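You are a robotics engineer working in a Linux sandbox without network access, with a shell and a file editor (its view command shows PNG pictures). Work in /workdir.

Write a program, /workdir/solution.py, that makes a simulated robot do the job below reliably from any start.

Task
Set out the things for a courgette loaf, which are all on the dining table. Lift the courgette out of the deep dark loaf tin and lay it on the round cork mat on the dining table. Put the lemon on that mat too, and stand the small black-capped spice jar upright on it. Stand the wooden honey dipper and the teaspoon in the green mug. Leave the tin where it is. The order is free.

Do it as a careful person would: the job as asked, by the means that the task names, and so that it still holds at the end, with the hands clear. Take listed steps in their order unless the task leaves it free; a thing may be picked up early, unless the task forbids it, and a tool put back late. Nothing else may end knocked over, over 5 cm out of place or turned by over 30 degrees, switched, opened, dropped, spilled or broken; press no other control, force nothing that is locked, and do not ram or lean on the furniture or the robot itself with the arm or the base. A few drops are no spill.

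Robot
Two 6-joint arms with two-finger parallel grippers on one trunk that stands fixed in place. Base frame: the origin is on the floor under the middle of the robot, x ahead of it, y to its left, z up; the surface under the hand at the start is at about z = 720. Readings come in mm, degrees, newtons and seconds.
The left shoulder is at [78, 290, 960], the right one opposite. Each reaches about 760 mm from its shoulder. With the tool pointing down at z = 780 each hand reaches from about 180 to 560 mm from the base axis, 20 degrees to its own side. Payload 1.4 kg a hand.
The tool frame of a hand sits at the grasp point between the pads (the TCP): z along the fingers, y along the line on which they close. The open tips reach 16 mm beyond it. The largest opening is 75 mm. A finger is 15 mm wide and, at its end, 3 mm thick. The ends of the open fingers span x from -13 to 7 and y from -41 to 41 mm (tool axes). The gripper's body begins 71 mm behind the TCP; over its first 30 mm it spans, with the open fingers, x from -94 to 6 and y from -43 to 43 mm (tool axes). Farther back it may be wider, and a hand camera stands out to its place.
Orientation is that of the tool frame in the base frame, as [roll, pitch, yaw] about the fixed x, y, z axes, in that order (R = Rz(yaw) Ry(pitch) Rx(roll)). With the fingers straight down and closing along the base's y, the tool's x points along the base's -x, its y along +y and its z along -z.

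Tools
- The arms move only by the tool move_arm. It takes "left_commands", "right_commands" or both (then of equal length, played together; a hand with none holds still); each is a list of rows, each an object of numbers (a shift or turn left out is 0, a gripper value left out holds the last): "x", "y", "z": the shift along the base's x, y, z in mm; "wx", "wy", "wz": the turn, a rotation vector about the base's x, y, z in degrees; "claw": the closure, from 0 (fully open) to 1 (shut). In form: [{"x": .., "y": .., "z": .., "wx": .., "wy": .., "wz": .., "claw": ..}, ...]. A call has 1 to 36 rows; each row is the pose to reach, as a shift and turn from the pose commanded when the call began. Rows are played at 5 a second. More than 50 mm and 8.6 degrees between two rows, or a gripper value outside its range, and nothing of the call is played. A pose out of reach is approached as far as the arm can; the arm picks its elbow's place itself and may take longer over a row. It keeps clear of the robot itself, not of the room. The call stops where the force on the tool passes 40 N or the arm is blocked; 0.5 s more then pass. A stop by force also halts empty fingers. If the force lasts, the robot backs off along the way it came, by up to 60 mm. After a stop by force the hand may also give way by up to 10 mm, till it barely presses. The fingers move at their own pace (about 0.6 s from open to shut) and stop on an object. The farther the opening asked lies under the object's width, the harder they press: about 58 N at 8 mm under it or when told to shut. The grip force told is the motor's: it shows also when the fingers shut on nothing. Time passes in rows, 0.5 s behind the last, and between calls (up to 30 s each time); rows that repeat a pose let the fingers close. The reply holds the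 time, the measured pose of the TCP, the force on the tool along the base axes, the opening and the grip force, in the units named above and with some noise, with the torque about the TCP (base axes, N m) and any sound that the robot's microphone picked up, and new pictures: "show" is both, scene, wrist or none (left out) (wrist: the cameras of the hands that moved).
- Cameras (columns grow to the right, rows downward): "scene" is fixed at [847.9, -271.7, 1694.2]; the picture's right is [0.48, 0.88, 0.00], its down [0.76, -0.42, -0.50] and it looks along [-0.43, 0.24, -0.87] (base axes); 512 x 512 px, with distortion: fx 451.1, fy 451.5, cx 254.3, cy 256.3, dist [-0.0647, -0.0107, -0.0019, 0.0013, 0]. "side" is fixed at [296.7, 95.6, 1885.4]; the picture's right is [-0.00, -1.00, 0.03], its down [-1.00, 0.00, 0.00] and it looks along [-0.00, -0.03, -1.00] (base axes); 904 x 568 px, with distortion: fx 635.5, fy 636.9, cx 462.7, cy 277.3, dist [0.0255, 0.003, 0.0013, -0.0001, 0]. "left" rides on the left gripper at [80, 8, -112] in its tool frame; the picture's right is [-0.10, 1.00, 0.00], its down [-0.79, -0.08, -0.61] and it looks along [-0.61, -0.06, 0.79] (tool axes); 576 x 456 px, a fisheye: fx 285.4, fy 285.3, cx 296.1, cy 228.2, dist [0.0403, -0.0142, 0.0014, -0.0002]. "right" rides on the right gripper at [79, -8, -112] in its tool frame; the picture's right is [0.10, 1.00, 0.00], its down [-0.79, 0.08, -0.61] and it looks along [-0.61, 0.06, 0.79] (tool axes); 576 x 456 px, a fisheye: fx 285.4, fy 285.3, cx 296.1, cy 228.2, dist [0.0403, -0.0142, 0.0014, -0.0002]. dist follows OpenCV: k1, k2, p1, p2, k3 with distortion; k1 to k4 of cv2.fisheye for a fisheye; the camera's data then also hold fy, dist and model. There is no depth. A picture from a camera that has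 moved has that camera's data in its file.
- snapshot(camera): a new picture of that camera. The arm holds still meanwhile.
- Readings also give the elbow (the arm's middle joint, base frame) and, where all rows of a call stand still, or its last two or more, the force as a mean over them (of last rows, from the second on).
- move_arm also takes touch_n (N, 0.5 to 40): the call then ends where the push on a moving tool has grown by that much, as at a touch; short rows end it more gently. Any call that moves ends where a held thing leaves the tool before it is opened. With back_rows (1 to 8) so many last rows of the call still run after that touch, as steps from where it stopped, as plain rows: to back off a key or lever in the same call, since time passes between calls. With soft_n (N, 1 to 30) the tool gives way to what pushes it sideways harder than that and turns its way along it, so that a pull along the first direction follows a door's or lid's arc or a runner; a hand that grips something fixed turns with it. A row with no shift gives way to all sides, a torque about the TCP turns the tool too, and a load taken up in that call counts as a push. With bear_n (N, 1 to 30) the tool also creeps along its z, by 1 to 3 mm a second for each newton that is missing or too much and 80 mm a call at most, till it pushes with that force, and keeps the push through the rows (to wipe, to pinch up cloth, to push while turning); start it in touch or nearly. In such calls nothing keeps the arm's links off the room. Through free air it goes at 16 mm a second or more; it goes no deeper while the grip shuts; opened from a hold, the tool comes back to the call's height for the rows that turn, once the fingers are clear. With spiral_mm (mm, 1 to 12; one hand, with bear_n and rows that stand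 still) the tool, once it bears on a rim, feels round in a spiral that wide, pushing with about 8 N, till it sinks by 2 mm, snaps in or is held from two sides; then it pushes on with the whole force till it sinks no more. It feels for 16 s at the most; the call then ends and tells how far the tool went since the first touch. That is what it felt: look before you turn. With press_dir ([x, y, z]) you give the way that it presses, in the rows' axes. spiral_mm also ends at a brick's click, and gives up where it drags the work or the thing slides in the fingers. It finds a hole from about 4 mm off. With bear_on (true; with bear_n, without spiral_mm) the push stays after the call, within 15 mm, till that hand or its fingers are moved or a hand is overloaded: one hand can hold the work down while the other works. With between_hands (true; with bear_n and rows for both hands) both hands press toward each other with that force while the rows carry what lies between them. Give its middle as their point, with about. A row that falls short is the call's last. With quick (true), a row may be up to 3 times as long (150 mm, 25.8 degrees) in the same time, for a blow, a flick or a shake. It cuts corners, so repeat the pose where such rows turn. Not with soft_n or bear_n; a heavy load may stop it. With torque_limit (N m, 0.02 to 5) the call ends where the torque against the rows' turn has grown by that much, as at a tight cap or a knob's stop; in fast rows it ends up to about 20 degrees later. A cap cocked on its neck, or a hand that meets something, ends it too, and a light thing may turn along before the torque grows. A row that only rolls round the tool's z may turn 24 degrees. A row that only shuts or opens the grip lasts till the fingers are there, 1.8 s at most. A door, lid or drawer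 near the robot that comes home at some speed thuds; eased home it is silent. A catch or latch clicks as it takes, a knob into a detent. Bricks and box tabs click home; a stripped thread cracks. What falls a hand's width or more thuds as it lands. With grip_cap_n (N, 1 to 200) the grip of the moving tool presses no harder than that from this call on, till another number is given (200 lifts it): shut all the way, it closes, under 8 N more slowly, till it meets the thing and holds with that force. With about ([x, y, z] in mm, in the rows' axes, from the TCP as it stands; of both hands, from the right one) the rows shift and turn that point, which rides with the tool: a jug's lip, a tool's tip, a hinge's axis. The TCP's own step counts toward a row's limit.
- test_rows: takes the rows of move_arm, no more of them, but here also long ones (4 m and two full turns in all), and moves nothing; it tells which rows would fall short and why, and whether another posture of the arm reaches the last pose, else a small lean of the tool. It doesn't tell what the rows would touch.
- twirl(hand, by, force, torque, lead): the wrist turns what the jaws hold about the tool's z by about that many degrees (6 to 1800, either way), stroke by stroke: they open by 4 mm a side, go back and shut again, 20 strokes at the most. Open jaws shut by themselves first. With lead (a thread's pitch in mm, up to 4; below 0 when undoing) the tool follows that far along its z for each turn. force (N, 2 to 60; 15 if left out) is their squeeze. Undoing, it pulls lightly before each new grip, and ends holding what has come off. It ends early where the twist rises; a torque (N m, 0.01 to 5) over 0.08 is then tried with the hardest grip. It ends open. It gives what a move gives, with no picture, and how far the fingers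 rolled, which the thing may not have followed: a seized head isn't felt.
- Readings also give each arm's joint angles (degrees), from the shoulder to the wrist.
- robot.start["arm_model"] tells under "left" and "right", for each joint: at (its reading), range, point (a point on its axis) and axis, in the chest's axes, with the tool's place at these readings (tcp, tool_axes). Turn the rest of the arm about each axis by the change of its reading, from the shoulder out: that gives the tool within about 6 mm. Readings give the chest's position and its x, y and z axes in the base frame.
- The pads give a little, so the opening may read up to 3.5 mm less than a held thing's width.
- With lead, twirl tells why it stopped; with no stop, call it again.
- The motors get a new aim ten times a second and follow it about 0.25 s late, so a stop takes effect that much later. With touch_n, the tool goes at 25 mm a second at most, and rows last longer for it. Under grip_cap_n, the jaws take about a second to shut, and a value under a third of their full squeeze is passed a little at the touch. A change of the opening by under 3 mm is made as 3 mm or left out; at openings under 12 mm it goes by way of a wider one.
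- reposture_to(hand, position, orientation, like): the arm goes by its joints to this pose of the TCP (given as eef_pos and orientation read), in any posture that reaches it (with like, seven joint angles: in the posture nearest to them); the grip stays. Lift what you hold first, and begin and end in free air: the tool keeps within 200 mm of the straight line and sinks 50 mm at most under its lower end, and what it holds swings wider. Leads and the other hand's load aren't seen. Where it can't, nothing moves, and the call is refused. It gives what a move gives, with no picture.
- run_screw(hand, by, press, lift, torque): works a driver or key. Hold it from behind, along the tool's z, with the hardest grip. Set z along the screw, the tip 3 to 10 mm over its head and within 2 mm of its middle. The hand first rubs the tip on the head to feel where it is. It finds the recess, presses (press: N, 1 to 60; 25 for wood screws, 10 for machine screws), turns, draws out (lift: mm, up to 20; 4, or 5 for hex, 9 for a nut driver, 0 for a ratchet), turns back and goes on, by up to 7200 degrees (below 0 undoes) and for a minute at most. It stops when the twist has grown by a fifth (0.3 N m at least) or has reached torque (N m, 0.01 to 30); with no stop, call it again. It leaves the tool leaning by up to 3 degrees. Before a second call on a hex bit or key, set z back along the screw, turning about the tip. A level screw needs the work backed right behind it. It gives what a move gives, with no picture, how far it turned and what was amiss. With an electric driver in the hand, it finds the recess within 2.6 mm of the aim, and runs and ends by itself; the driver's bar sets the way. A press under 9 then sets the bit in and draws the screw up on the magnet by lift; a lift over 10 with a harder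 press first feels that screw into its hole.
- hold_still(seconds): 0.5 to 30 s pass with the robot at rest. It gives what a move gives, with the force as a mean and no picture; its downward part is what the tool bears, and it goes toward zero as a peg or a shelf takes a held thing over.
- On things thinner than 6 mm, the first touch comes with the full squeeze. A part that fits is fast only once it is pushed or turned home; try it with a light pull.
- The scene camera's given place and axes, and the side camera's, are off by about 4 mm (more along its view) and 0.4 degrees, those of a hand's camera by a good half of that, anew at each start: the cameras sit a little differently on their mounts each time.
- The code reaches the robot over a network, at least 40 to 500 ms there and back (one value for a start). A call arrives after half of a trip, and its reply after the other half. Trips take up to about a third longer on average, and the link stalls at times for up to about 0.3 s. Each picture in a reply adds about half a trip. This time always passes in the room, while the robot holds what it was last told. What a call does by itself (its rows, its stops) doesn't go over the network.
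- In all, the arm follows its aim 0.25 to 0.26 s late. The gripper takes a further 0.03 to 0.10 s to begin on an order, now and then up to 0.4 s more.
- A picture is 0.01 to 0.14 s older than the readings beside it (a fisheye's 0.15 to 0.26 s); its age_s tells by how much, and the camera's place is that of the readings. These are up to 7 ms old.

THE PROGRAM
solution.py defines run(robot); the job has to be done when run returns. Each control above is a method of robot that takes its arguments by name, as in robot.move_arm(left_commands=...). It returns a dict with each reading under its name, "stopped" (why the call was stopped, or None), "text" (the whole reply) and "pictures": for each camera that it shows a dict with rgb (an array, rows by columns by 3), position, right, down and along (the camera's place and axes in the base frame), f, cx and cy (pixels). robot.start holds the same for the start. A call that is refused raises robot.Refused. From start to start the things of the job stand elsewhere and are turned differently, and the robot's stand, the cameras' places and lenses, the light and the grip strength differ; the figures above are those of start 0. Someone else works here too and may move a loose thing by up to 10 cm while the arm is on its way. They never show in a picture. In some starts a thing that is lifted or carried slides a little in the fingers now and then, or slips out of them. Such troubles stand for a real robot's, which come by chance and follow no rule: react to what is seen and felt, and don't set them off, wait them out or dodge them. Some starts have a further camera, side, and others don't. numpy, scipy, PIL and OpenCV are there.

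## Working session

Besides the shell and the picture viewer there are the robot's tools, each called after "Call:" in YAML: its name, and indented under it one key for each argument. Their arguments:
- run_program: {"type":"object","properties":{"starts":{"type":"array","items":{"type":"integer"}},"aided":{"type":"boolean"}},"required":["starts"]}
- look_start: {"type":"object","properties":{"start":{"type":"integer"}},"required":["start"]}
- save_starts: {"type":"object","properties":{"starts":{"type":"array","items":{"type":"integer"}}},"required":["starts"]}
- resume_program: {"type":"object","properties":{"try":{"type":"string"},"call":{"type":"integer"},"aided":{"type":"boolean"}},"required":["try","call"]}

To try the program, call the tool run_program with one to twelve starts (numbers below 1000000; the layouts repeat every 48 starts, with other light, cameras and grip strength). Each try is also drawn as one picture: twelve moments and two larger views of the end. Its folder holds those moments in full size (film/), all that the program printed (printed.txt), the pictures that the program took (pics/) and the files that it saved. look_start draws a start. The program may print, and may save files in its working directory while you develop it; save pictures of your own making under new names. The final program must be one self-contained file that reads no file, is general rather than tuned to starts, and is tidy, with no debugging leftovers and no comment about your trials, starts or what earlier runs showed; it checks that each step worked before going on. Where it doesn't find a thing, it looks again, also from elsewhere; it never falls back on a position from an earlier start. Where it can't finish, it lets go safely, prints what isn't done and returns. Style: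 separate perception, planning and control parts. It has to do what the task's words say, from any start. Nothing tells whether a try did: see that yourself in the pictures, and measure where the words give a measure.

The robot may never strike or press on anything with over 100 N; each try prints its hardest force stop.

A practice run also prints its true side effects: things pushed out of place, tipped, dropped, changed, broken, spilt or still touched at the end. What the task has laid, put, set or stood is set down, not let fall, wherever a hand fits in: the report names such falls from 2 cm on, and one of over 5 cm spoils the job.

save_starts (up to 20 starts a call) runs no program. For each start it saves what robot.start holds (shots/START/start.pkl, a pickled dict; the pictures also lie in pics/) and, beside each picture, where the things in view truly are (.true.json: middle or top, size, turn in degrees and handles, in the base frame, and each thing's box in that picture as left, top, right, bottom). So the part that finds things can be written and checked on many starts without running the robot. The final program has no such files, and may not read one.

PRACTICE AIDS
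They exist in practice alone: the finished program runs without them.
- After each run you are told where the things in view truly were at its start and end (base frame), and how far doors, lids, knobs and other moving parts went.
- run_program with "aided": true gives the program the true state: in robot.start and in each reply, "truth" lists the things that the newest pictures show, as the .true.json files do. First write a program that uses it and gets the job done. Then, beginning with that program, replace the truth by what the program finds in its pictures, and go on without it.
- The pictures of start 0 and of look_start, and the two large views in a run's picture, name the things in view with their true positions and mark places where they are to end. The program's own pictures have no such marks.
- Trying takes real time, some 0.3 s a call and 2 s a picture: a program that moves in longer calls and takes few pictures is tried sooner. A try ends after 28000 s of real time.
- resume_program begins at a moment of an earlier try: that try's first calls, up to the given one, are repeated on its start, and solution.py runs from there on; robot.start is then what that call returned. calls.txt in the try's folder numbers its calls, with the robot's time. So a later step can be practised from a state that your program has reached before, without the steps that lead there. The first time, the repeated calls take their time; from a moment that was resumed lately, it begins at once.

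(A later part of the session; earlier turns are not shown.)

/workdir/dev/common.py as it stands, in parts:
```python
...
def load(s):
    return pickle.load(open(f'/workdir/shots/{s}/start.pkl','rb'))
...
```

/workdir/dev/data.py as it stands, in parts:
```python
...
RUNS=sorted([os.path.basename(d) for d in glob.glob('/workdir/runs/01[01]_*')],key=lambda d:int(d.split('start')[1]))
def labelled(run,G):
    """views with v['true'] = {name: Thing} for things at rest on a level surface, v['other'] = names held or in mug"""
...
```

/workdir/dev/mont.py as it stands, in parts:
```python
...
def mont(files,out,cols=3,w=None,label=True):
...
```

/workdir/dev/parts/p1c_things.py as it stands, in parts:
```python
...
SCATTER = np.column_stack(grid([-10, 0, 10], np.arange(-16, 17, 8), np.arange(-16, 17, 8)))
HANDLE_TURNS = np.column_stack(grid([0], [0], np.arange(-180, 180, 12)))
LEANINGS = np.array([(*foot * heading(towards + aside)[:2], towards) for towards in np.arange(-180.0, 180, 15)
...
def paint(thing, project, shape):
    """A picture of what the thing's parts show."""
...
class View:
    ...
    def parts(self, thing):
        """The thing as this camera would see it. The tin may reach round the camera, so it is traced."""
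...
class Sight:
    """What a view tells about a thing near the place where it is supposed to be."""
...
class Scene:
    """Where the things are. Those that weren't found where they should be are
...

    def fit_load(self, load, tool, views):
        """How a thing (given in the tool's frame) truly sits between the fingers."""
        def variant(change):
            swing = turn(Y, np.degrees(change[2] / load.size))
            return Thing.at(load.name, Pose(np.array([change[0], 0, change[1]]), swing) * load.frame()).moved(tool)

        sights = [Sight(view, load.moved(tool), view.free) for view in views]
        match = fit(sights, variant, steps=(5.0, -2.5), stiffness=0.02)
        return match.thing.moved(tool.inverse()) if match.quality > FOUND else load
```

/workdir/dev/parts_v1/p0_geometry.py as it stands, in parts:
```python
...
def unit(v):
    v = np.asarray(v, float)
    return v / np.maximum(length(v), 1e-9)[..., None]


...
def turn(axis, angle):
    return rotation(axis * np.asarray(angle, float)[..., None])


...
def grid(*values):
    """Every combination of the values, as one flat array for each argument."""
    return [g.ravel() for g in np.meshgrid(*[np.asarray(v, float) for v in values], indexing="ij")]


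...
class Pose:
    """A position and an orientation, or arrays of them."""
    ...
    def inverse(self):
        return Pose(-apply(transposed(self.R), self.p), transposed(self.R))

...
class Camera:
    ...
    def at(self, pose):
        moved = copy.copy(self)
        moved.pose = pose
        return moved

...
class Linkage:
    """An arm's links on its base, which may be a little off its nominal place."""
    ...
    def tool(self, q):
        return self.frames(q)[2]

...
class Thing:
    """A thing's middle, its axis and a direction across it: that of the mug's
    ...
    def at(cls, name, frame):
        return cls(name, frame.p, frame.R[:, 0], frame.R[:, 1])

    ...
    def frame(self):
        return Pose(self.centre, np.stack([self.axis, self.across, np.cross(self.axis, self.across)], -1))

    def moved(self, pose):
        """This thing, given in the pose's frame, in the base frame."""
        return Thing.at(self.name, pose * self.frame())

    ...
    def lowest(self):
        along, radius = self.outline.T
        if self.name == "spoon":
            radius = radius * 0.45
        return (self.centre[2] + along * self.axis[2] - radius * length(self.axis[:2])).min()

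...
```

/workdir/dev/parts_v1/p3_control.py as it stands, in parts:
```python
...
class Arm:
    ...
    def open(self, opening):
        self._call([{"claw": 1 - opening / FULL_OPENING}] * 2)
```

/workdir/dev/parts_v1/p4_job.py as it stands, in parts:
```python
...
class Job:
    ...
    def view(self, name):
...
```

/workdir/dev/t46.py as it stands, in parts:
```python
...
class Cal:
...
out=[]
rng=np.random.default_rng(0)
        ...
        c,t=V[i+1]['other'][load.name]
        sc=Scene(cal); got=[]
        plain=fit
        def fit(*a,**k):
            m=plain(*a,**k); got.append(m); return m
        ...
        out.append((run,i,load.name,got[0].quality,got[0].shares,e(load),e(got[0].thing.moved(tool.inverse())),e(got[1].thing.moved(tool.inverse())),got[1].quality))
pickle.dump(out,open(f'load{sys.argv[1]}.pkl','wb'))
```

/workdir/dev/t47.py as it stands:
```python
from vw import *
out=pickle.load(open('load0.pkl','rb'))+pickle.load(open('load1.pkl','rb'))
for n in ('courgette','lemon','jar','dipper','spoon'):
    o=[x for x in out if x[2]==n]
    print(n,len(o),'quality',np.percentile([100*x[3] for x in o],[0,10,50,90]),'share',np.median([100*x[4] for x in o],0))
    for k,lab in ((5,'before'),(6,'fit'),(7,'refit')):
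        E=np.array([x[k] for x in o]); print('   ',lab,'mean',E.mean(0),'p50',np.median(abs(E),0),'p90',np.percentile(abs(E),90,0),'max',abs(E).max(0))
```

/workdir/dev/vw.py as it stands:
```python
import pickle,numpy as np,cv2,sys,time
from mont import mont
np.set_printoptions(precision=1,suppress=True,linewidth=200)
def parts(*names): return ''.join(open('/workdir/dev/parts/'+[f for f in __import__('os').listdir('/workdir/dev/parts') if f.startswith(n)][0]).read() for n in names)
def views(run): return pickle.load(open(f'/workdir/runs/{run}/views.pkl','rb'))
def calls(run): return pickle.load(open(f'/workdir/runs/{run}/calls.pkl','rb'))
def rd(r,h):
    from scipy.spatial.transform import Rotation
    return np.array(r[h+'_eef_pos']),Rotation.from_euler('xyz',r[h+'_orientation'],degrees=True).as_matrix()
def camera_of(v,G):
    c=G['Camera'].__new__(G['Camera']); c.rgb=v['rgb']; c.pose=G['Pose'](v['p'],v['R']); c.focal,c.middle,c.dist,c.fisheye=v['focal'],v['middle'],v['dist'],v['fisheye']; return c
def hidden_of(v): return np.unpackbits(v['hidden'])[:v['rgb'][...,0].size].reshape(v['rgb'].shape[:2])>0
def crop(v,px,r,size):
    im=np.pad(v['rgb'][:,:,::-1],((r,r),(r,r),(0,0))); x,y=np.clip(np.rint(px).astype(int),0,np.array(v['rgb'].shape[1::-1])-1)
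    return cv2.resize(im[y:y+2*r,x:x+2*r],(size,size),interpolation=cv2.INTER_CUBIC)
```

View /workdir/dev/a.png

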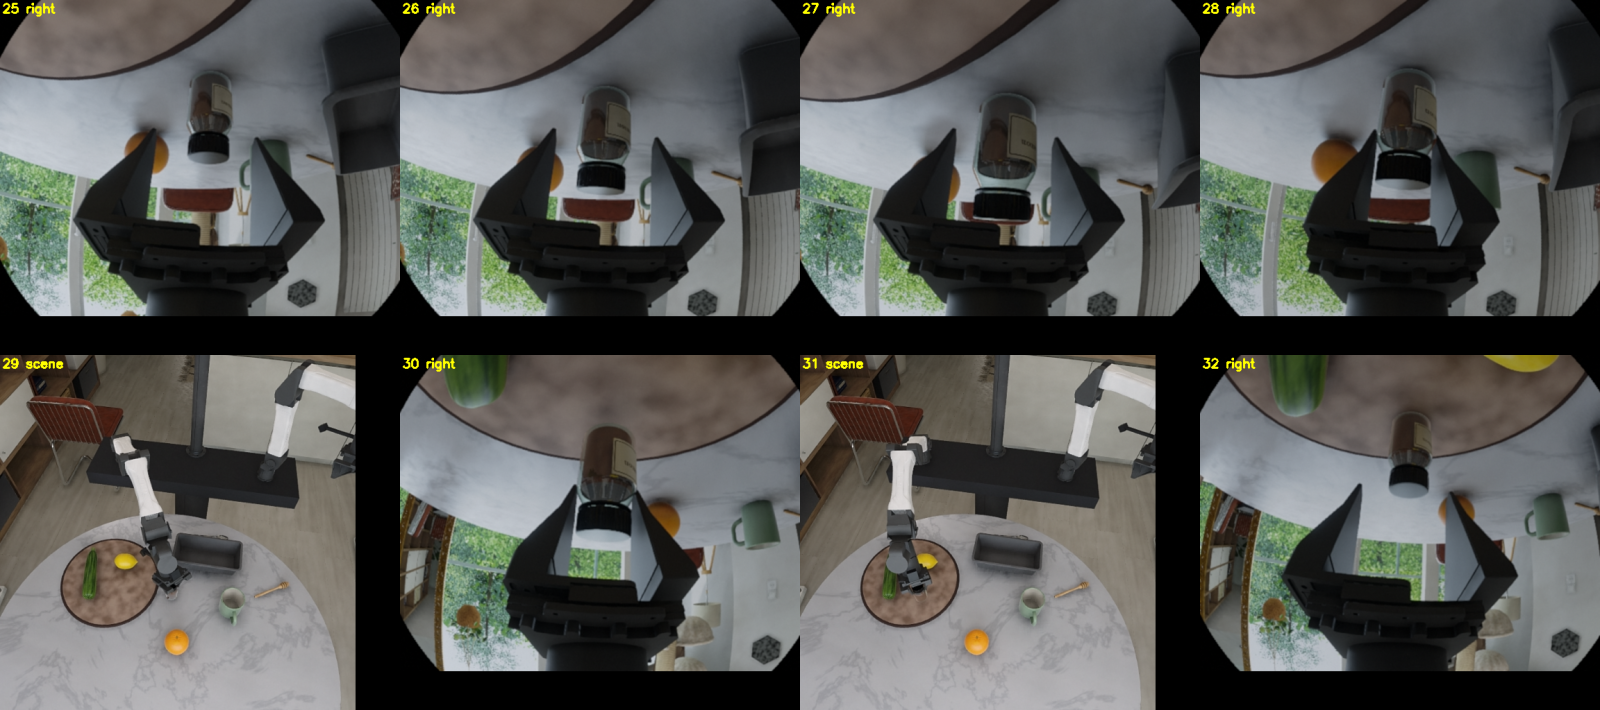

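```bash
cd /workdir/dev; python3 - <<'E'
p='parts/p1c_things.py'; s=open(p).read()
old=s[s.index('    def fit_load(self, load, tool, views):'):]
new='''    def fit_load(self, load, tool, views):
        """How a thing (given in the tool's frame) sits between the fingers, in which it may have slid down."""
        down = unit(-tool.R[2] * [1, 0, 1])

        def variant(change):
            shift = change[0] * down + change[1] * np.cross(Y, down)
            return Thing.at(load.name, Pose(shift, turn(Y, np.degrees(change[2] / load.size))) * load.frame()).moved(tool)

        sights = [Sight(view, variant([10, 0, 0]), view.free) for view in views]
        return fit(sights, variant, SLIDES, steps=(4.0, -2.0), stiffness=0.02), fit(sights, variant, steps=(1.5,), stiffness=1.0)
'''
s=s.replace(old,new)
s=s.replace('''HANDLE_TURNS =''','''SLIDES = np.column_stack(grid(np.arange(0, 31, 6), [-6, 0, 6], [-12, 0, 12]))
HANDLE_TURNS =''')
open(p,'w').write(s)
s=open('t46.py').read()
a=s.index("        sc=Scene(cal); got=[]"); b=s.index("pickle.dump")
s=s[:a]+'''        sc=Scene(cal); down=unit(-tool.R[2]*[1,0,1])
        def e(th):
            o=(c-th.centre)@tool.R; l=th.moved(tool.inverse())
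            return np.array([o@down,o@np.cross(Y,down),np.degrees(np.arcsin(np.cross(l.axis,load.axis)[1])),t['foot_top_z'][0]-th.lowest()])
        m,m0=sc.fit_load(load,tool,views)
        off=Thing.at(load.name,Pose(-20*down,turn(Y,rng.uniform(-10,10)))*load.frame())
        n,n0=sc.fit_load(off,tool,views)
        out.append((run,i,load.name,m.quality,m.shares,e(load.moved(tool)),e(m.thing),e(n.thing),n.quality,m.merit-m0.merit,n.merit-n0.merit,m.merit,n.merit))
'''+s[b:]
open('t46.py','w').write(s)
E
cat >> t47.py <<'E'
for n in ('courgette','lemon','jar','dipper','spoon'):
    o=[x for x in out if x[2]==n]
    print(n,'gain unslid',np.percentile([100*x[9] for x in o],[50,75,90,95,100]),'gain slid',np.percentile([100*x[10] for x in o],[0,10,25,50]),'merit',np.percentile([100*x[11] for x in o],[0,10,50]))
for x in out:
    if np.abs(x[6][:2]).max()>10 or np.abs(x[7][:2]).max()>10 or abs(x[5][0])>10: print(x[0],x[1],x[2],'q %.2f %.2f gain %.2f %.2f'%(x[3],x[8],x[9],x[10]),'before',x[5],'fit',x[6],'refit',x[7])
E
time (python3 t46.py 0 & python3 t46.py 1; wait); python3 t47.py
```

```text
courgette 40 quality [49.6 65.2 73.8 79. ] share [86.1 49.6]
    before mean [-1.2 -0.   0.   0.8] p50 [1.6 1.1 0.  1.6] p90 [4.1 2.3 0.  4.9] max [7.7 4.1 0.  8.4]
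    fit mean [-6.3  0.1 -1.5  7.7] p50 [6.2 0.9 0.9 5.8] p90 [10.7  3.7  6.8 16.9] max [14.4  6.7 11.3 24.8]
    refit mean [-6.2 -0.8 -0.8  6.9] p50 [6.6 1.3 1.6 4.7] p90 [ 9.7  3.3  6.2 18.3] max [13.   5.8 10.  22.8]
lemon 40 quality [63.5 67.5 76.  80.5] share [90.   8.6]
    before mean [ 0.6 -0.3 -0.  -2.3] p50 [0.7 0.8 0.  1.6] p90 [1.8 2.2 0.  6. ] max [ 5.6  5.6  0.  10.5]
    fit mean [-6.1  2.3 -4.8  4.6] p50 [5.7 3.1 3.1 4.2] p90 [10.3  5.8 17.8 12.2] max [15.5  7.2 31.  13.8]
    refit mean [-2.8  0.8 -7.   1.4] p50 [4.  2.5 8.5 3.4] p90 [ 7.   5.3 17.1  5.3] max [10.1  6.9 26.1 17. ]
jar 40 quality [ 35.4  64.5 100.1 151.6] share [39.1  0. ]
    before mean [ 1.5 -0.  -0.  -1.6] p50 [1.  1.  0.  1.2] p90 [2.9 2.3 0.  2.8] max [24.1  3.2  0.  24.3]
    fit mean [-4.   3.1 -3.9  5.2] p50 [0.9 2.2 1.9 0.9] p90 [15.   9.4 14.3 19. ] max [33.1 11.6 27.  36. ]
    refit mean [-0.2  4.6 -7.9  2.3] p50 [1.7 4.3 7.5 2.1] p90 [ 9.3 10.9 21.  11.6] max [31.2 12.4 29.5 27.2]
dipper 50 quality [32.9 52.5 78.8 90.6] share [66.3 72.9]
    before mean [-0.8 -0.  -0.  -3.6] p50 [1.4 0.9 0.  3.3] p90 [3.1 3.2 0.  6.4] max [4.1 3.7 0.  8.1]
    fit mean [-3.3  0.  -0.1 -0.7] p50 [2.5 2.7 0.6 1.9] p90 [6.7 4.6 3.4 4.9] max [16.1  5.1 11.2 23.2]
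    refit mean [ 0.7 -0.2 -2.8 -3.5] p50 [3.6 3.6 2.2 3.7] p90 [21.5  6.8 12.  23.3] max [27.8 12.1 21.8 38.3]
spoon 45 quality [ 11.5  23.   63.6 101.8] share [69.2 61.8]
    before mean [-0.6  0.4 -0.  -3.7] p50 [1.  1.  0.  2.7] p90 [3.9 3.6 0.  9.6] max [10.5 10.5  0.  16.5]
    fit mean [-0.8  1.  -2.8 -4. ] p50 [1.8 2.3 1.5 5.9] p90 [7.3 6.3 9.8 9.6] max [18.7 14.  13.5 14.6]
    refit mean [  6.5   1.6  -3.  -10.9] p50 [4.4 3.4 3.6 7.6] p90 [18.8  8.5  9.8 27.4] max [33.2 11.3 15.1 34.3]
courgette gain unslid [ 9.3 14.1 16.9 19.  40.1] gain slid [25.2 33.7 39.  44.9] merit [66.4 80.  93.8]
lemon gain unslid [17.4 23.1 26.  27.2 32.9] gain slid [22.2 26.9 35.7 57. ] merit [69.  73.8 87.7]
jar gain unslid [ 10.8  21.1  41.4  53.2 120.4] gain slid [27.7 33.7 41.7 52.7] merit [22.8 39.9 57.2]
dipper gain unslid [ 8.9 15.8 22.9 24.4 26.1] gain slid [ 8.  17.9 28.9 38.8] merit [11.1 33.5 68.6]
spoon gain unslid [ 9.6 17.8 22.3 22.7 24.3] gain slid [ 0.6  6.1 14.4 32.3] merit [10.4 23.4 71.1]
010_start1 20 lemon q 0.76 0.72 gain 0.27 0.22 before [-0.8 -4.7  0.  -5.4] fit [-15.4   0.8 -18.3  10.1] refit [-9.8  0.8 -9.   3.8]
011_start3 19 lemon q 0.79 0.79 gain 0.25 0.85 before [ 0.8 -0.1  0.  -1. ] fit [-10.1  -0.3 -31.   12.7] refit [ -2.6  -3.2 -26.1   4.6]
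011_start3 21 lemon q 0.78 0.73 gain 0.21 0.62 before [-1.   0.2 -0.  -0.3] fit [-14.2   4.3 -17.8  13.8] refit [-10.1   3.8  -8.4   8.8]
011_start3 41 spoon q 0.34 0.44 gain 0.01 0.01 before [-0.3  0.6 -0.  -3.4] fit [-0.3  1.9 -1.2 -3.8] refit [ 20.3  -3.4  -6.7 -26.6]
010_start5 30 jar q 1.10 2.64 gain 0.37 0.40 before [-2.1  0.1  0.   2. ] fit [ -4.5  11.6 -18.5   8.6] refit [  2.4   4.6 -17.6   1.6]
010_start5 40 spoon q 0.79 0.76 gain 0.11 0.49 before [ 10.2   2.8  -0.  -11.9] fit [ 6.2  3.5 -1.3 -8.4] refit [ 6.3  4.9 -3.  -9.2]
010_start5 51 dipper q 0.79 0.83 gain 0.24 0.62 before [-1.1 -0.5  0.  -2.5] fit [-13.5  -2.5  -9.9  20.7] refit [-10.   -4.   -7.4  14.5]
010_start8 53 dipper q 0.83 0.69 gain 0.02 0.41 before [-0.5 -3.5  0.  -4.9] fit [-0.4 -4.6  0.3 -5.1] refit [  3.4 -10.6   3.2 -10.1]
010_start11 8 courgette q 0.77 0.78 gain 0.02 0.57 before [-6.2 -4.  -0.   7. ] fit [-6.1 -3.7 -1.3  8.5] refit [-10.7  -4.3  -5.7  18.3]
010_start11 10 courgette q 0.70 0.71 gain 0.04 0.53 before [-7.7  1.9 -0.   8.4] fit [-7.8  2.7 -1.9 10.7] refit [-11.8   2.4  -7.4  21.4]
010_start11 38 spoon q 0.50 0.57 gain 0.22 0.19 before [-10.5  -2.    0.   -8.8] fit [-5.1 -3.5 -8.4 -9.4] refit [ -2.7  -5.1  -5.7 -15. ]
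010_start11 40 spoon q 0.28 0.29 gain 0.20 0.16 before [-4.  10.5  0.   3. ] fit [ 0.4  6.3 -5.6 -3.6] refit [ 12.5  10.8  -3.6 -14.8]
011_start13 12 courgette q 0.72 0.66 gain 0.32 0.37 before [ 4.5 -4.1  0.  -6.7] fit [-11.5   0.9 -11.3  24.8] refit [-3.7 -1.5  1.1  0.2]
011_start13 21 lemon q 0.82 0.79 gain 0.26 0.74 before [-0.1 -1.2 -0.  -0.2] fit [-11.1  -0.6 -22.   12.3] refit [ -4.7  -1.7 -12.4   4.9]
011_start13 28 jar q 0.72 2.37 gain 0.04 0.34 before [ 0.2  0.4  0.  -0.5] fit [-0.5  1.3 -2.4  1. ] refit [  8.   10.9 -12.2  -5. ]
011_start13 42 dipper q 0.86 0.89 gain 0.15 0.38 before [-2.6 -0.4 -0.  -1.7] fit [-16.1  -0.4 -11.2  23.2] refit [-9.2 -0.4 -3.3  7.8]
011_start13 46 dipper q 0.33 0.42 gain 0.07 0.08 before [-0.3 -1.4 -0.  -1.5] fit [-0.8  3.8  1.2 -0.7] refit [ 20.9   8.8   8.9 -21.8]
011_start15 37 spoon q 0.23 0.20 gain 0.06 0.01 before [-4.5  1.6  0.  -9.4] fit [-5.6  5.3  0.7 -7.7] refit [ 11.    3.7   8.3 -17.4]
011_start15 39 spoon q 0.31 0.32 gain 0.21 0.14 before [-2.4 -2.6 -0.   0.8] fit [-13.   -7.2 -10.    8.6] refit [  8.8  -7.  -11.8 -13.9]
011_start15 41 spoon q 0.11 0.29 gain 0.18 0.16 before [ 0.6 -0.7  0.  -2.3] fit [-18.7 -12.6  -9.3  14.4] refit [ 33.2   8.1   3.5 -34.3]
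011_start17 12 courgette q 0.84 0.74 gain 0.40 0.35 before [ 4.1 -1.2  0.  -7.4] fit [-14.4   3.6  -7.9  20.7] refit [-7.8  1.7  1.8  2.3]
011_start17 44 spoon q 0.65 0.66 gain 0.20 0.24 before [-0.3 -1.  -0.  -1.6] fit [  9.6   3.1  -1.5 -11.9] refit [ 11.2   2.7  -1.  -13.3]
011_start17 51 dipper q 0.34 0.46 gain 0.00 0.20 before [-2.4 -0.4  0.  -1. ] fit [-2.7  0.2 -0.1 -0.6] refit [-21.4  -5.9 -21.8  38.3]
011_start17 53 dipper q 0.89 0.74 gain 0.25 0.26 before [ 0.1  0.5  0.  -5.7] fit [-10.9  -3.7   6.7   1.9] refit [-6.7 -6.8  5.5 -1.6]
011_start17 55 dipper q 0.79 0.64 gain 0.17 0.31 before [ 0.  -0.1  0.  -5.3] fit [-8.4 -3.9  5.4  0.6] refit [  0.9 -12.1   5.5  -8.8]
011_start19 28 jar q 0.66 2.27 gain 0.01 0.33 before [ 1.1  0.9  0.  -1.2] fit [-0.2  1.7 -1.1  0.5] refit [  8.8  12.4 -11.7  -5.7]
011_start19 42 spoon q 0.28 0.26 gain 0.02 0.05 before [-6.2  0.1  0.  -6.6] fit [-5.1  0.7 -1.  -8.6] refit [ 19.6  -2.1  -7.6 -29.8]
011_start19 44 spoon q 0.21 0.32 gain 0.02 0.08 before [-0.3  0.6 -0.  -1.8] fit [-1.6  1.5  0.1 -0.4] refit [ 18.8   5.4  -3.5 -21.8]
011_start19 46 spoon q 0.12 0.26 gain 0.01 0.05 before [-0.4  0.4  0.  -1.6] fit [ 0.   0.9 -0.6 -2.1] refit [ 21.3   0.7   4.4 -22.6]
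011_start21 28 jar q 0.73 0.60 gain 0.27 0.49 before [-0.2  0.3 -0.  -0.1] fit [-15.4   7.5 -21.3  19.6] refit [-16.3  11.4 -17.4  20.2]
011_start21 30 jar q 0.69 0.60 gain 0.23 0.53 before [ 1.  -0.5  0.  -1.2] fit [-14.9   9.4 -19.9  18.9] refit [-13.9   2.2 -29.5  18.3]
011_start21 37 spoon q 0.26 0.28 gain 0.07 0.11 before [ -3.9   0.7   0.  -10.5] fit [-3.6  0.7 -7.3 -6.1] refit [ 18.8   4.7  -7.4 -28. ]
011_start21 39 spoon q 0.54 0.53 gain 0.21 0.30 before [ 1.  -1.8  0.  -2.6] fit [  5.3 -14.  -11.7 -10.3] refit [  4.2 -11.3 -15.1 -10.6]
010_start2 8 courgette q 0.77 0.76 gain 0.16 0.45 before [ 0.   2.4 -0.  -1. ] fit [-10.6  -0.2  -4.5  15.1] refit [-9.1 -2.1 -3.7 12.7]
010_start4 28 jar q 0.35 2.75 gain 0.31 0.34 before [-2.5 -1.9 -0.   3. ] fit [-32.6   0.1  -5.4  35. ] refit [ 2.1 -2.8  5.5  0.1]
011_start6 12 courgette q 0.70 0.68 gain 0.18 0.29 before [-0.5  1.9  0.   0.5] fit [-13.1   3.7  -8.   22.8] refit [-9.6 -0.3 -0.4 10.1]
011_start6 37 spoon q 0.18 0.36 gain 0.15 0.08 before [ -3.7  -1.9  -0.  -12.3] fit [-7.9  6.3  0.4 -8. ] refit [ 18.9  -9.   -9.4 -28.1]
010_start9 30 jar q 0.94 0.88 gain 0.12 0.72 before [ 0.4  2.1  0.  -0.7] fit [-5.7  9.6 -8.5  8. ] refit [ -6.5  10.9 -24.2  10.9]
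010_start9 53 dipper q 0.82 0.92 gain 0.08 0.09 before [-1.6 -0.  -0.  -3.7] fit [-2.1 -4.5 -0.6 -3. ] refit [ 12.1  -3.7  -7.7 -14.8]
011_start14 12 courgette q 0.74 0.76 gain 0.07 0.55 before [-1.8  2.1  0.   1.1] fit [-7.5  1.4 -0.9  7.8] refit [-12.5   0.9  -6.9  20.3]
011_start14 19 lemon q 0.76 0.74 gain 0.13 0.53 before [ 0.8 -0.4  0.  -0. ] fit [-10.2   6.7  11.3  11.4] refit [ -0.6   1.2 -13.1   2. ]
011_start14 28 jar q 0.87 5.54 gain 0.97 0.28 before [ 23.7   1.5   0.  -24. ] fit [ -6.8   6.7 -11.7   9.8] refit [ 31.2   9.4 -18.6 -27.2]
011_start14 41 spoon q 0.51 0.61 gain 0.10 0.09 before [ 0.   0.3  0.  -3. ] fit [ 2.8  3.2 -0.9 -6.1] refit [ 17.5   6.3   2.2 -19.8]
011_start16 28 jar q 0.47 2.58 gain 0.21 0.46 before [-0.3  1.9 -0.   0. ] fit [-30.5   0.8   0.7  30.2] refit [  1.3   8.4 -10.4   1.4]
011_start16 41 spoon q 0.42 0.39 gain 0.10 0.10 before [ 0.3  0.2  0.  -1.9] fit [ 2.5  1.5 -1.2 -4.5] refit [ 13.4   2.3   1.3 -14.6]
011_start16 48 dipper q 0.60 0.76 gain 0.03 0.30 before [-2.  -1.2  0.  -2.6] fit [-0.8  0.3 -1.  -3.1] refit [  3.7 -10.9  -6.7  -2.3]
011_start16 50 dipper q 0.58 0.67 gain 0.16 0.25 before [ 0.4 -0.1 -0.  -4.8] fit [-3.2 -5.1 -0.3 -1.1] refit [ 27.8  -5.  -19.1 -27.7]
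011_start16 52 dipper q 0.63 0.74 gain 0.16 0.14 before [ 1.   1.2 -0.  -6.4] fit [-1.4 -5.  -0.7 -3.7] refit [ 23.2   0.1 -12.  -24.9]
011_start16 54 dipper q 0.56 0.69 gain 0.07 0.18 before [-2.  -2.5 -0.  -1.4] fit [-1.6 -4.2  4.  -3.2] refit [ 22.1  -0.5 -11.5 -23.2]
011_start16 56 dipper q 0.53 0.71 gain 0.07 0.10 before [-0.3 -1.1 -0.  -4.5] fit [-4.  -4.8  2.1 -2. ] refit [ 24.4  -5.1 -12.2 -24.2]
011_start16 58 dipper q 0.45 0.70 gain 0.14 0.21 before [ 2.2  3.5 -0.  -6.4] fit [-3.1 -4.3  1.7 -1.8] refit [ 25.8  -0.4 -13.2 -26.2]
011_start18 12 courgette q 0.79 0.76 gain 0.15 0.55 before [-2.1  1.8  0.   1.8] fit [-13.3   2.3  -7.4  22.1] refit [-8.5  0.3 -1.8 10.3]
011_start18 28 jar q 0.97 0.63 gain 1.20 0.70 before [ 24.1   3.1   0.  -24.3] fit [-12.2  -3.1 -27.   16.6] refit [-0.   0.6  1.3 -0.3]
011_start18 30 jar q 0.73 0.95 gain 0.02 1.15 before [ 0.5  0.9 -0.  -0.9] fit [-0.4  1.6  0.6 -0.1] refit [-13.4  -0.7 -26.6  17.8]
011_start18 37 spoon q 0.24 0.25 gain 0.10 0.04 before [-3.8  0.  -0.  -9.8] fit [-4.1  5.4 -0.2 -9.7] refit [ 14.6  -4.2  -1.9 -29.7]
011_start18 39 spoon q 0.30 0.29 gain 0.22 0.34 before [-2.6 -2.7  0.   0.1] fit [-15.6   2.  -13.5   6.9] refit [ -7.8   6.2 -14.   -1.2]
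011_start20 10 courgette q 0.76 0.71 gain 0.17 0.61 before [-0.7 -1.6  0.   1.7] fit [-7.  -0.5  2.2  5.5] refit [-13.   -1.3  -1.4  15.6]
011_start20 21 lemon q 0.72 0.74 gain 0.32 0.55 before [-0.1  0.9 -0.  -1.3] fit [-15.5   5.1  -2.7  13.7] refit [ -2.5  -3.7 -13.5   1.6]
011_start20 28 jar q 1.02 1.15 gain 0.05 0.38 before [-0.2 -0.9  0.  -0.2] fit [ 0.4  1.3 -0.7 -0.7] refit [ -0.7  11.5 -21.    4.9]
011_start22 30 jar q 0.49 0.84 gain 0.51 0.37 before [-3.1 -2.9 -0.   2.7] fit [-33.1  10.7  11.7  36. ] refit [0.1 2.  2.  0.1]
real	1m39.927s
user	3m12.505s
sys	0m1.779s
```

```bash
cd /workdir/dev; cat > t48.py <<'E'
from data import *
exec(parts('p0','p1a','p1b','p1c_th'))
ims=[]
for spec in sys.argv[1:]:
    s,i=map(int,spec.split(':')); run=[r for r in RUNS if r.endswith('start%d'%s)][0]
    V=labelled(run,globals()); v=V[i]; a=v['arms'][v['name']]; load=Thing(**a['load']); tool=Linkage(v['name'],a['base']).tool(a['q'])
    im=v['rgb'][:,:,::-1].copy(); P=paint(load.moved(tool),v['cam'].project,im.shape)
    im=np.clip(im*1.3,0,255).astype(np.uint8)
    for m,c in ((P>0,(0,0,255)),(v['hid'],(255,200,0))):
        cs,_=cv2.findContours(m.astype(np.uint8),cv2.RETR_LIST,cv2.CHAIN_APPROX_NONE); cv2.drawContours(im,cs,-1,c,1)
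    cv2.putText(im,spec,(3,18),0,.6,(0,255,255),2); ims.append(im[:400,60:520])
mont(ims,'a.png',4,460)
E
python3 t48.py 3:19 20:21 17:12 6:12 21:28 22:30 16:28 5:51 13:42 16:52 15:41 19:46
```

```text
(no output)
```

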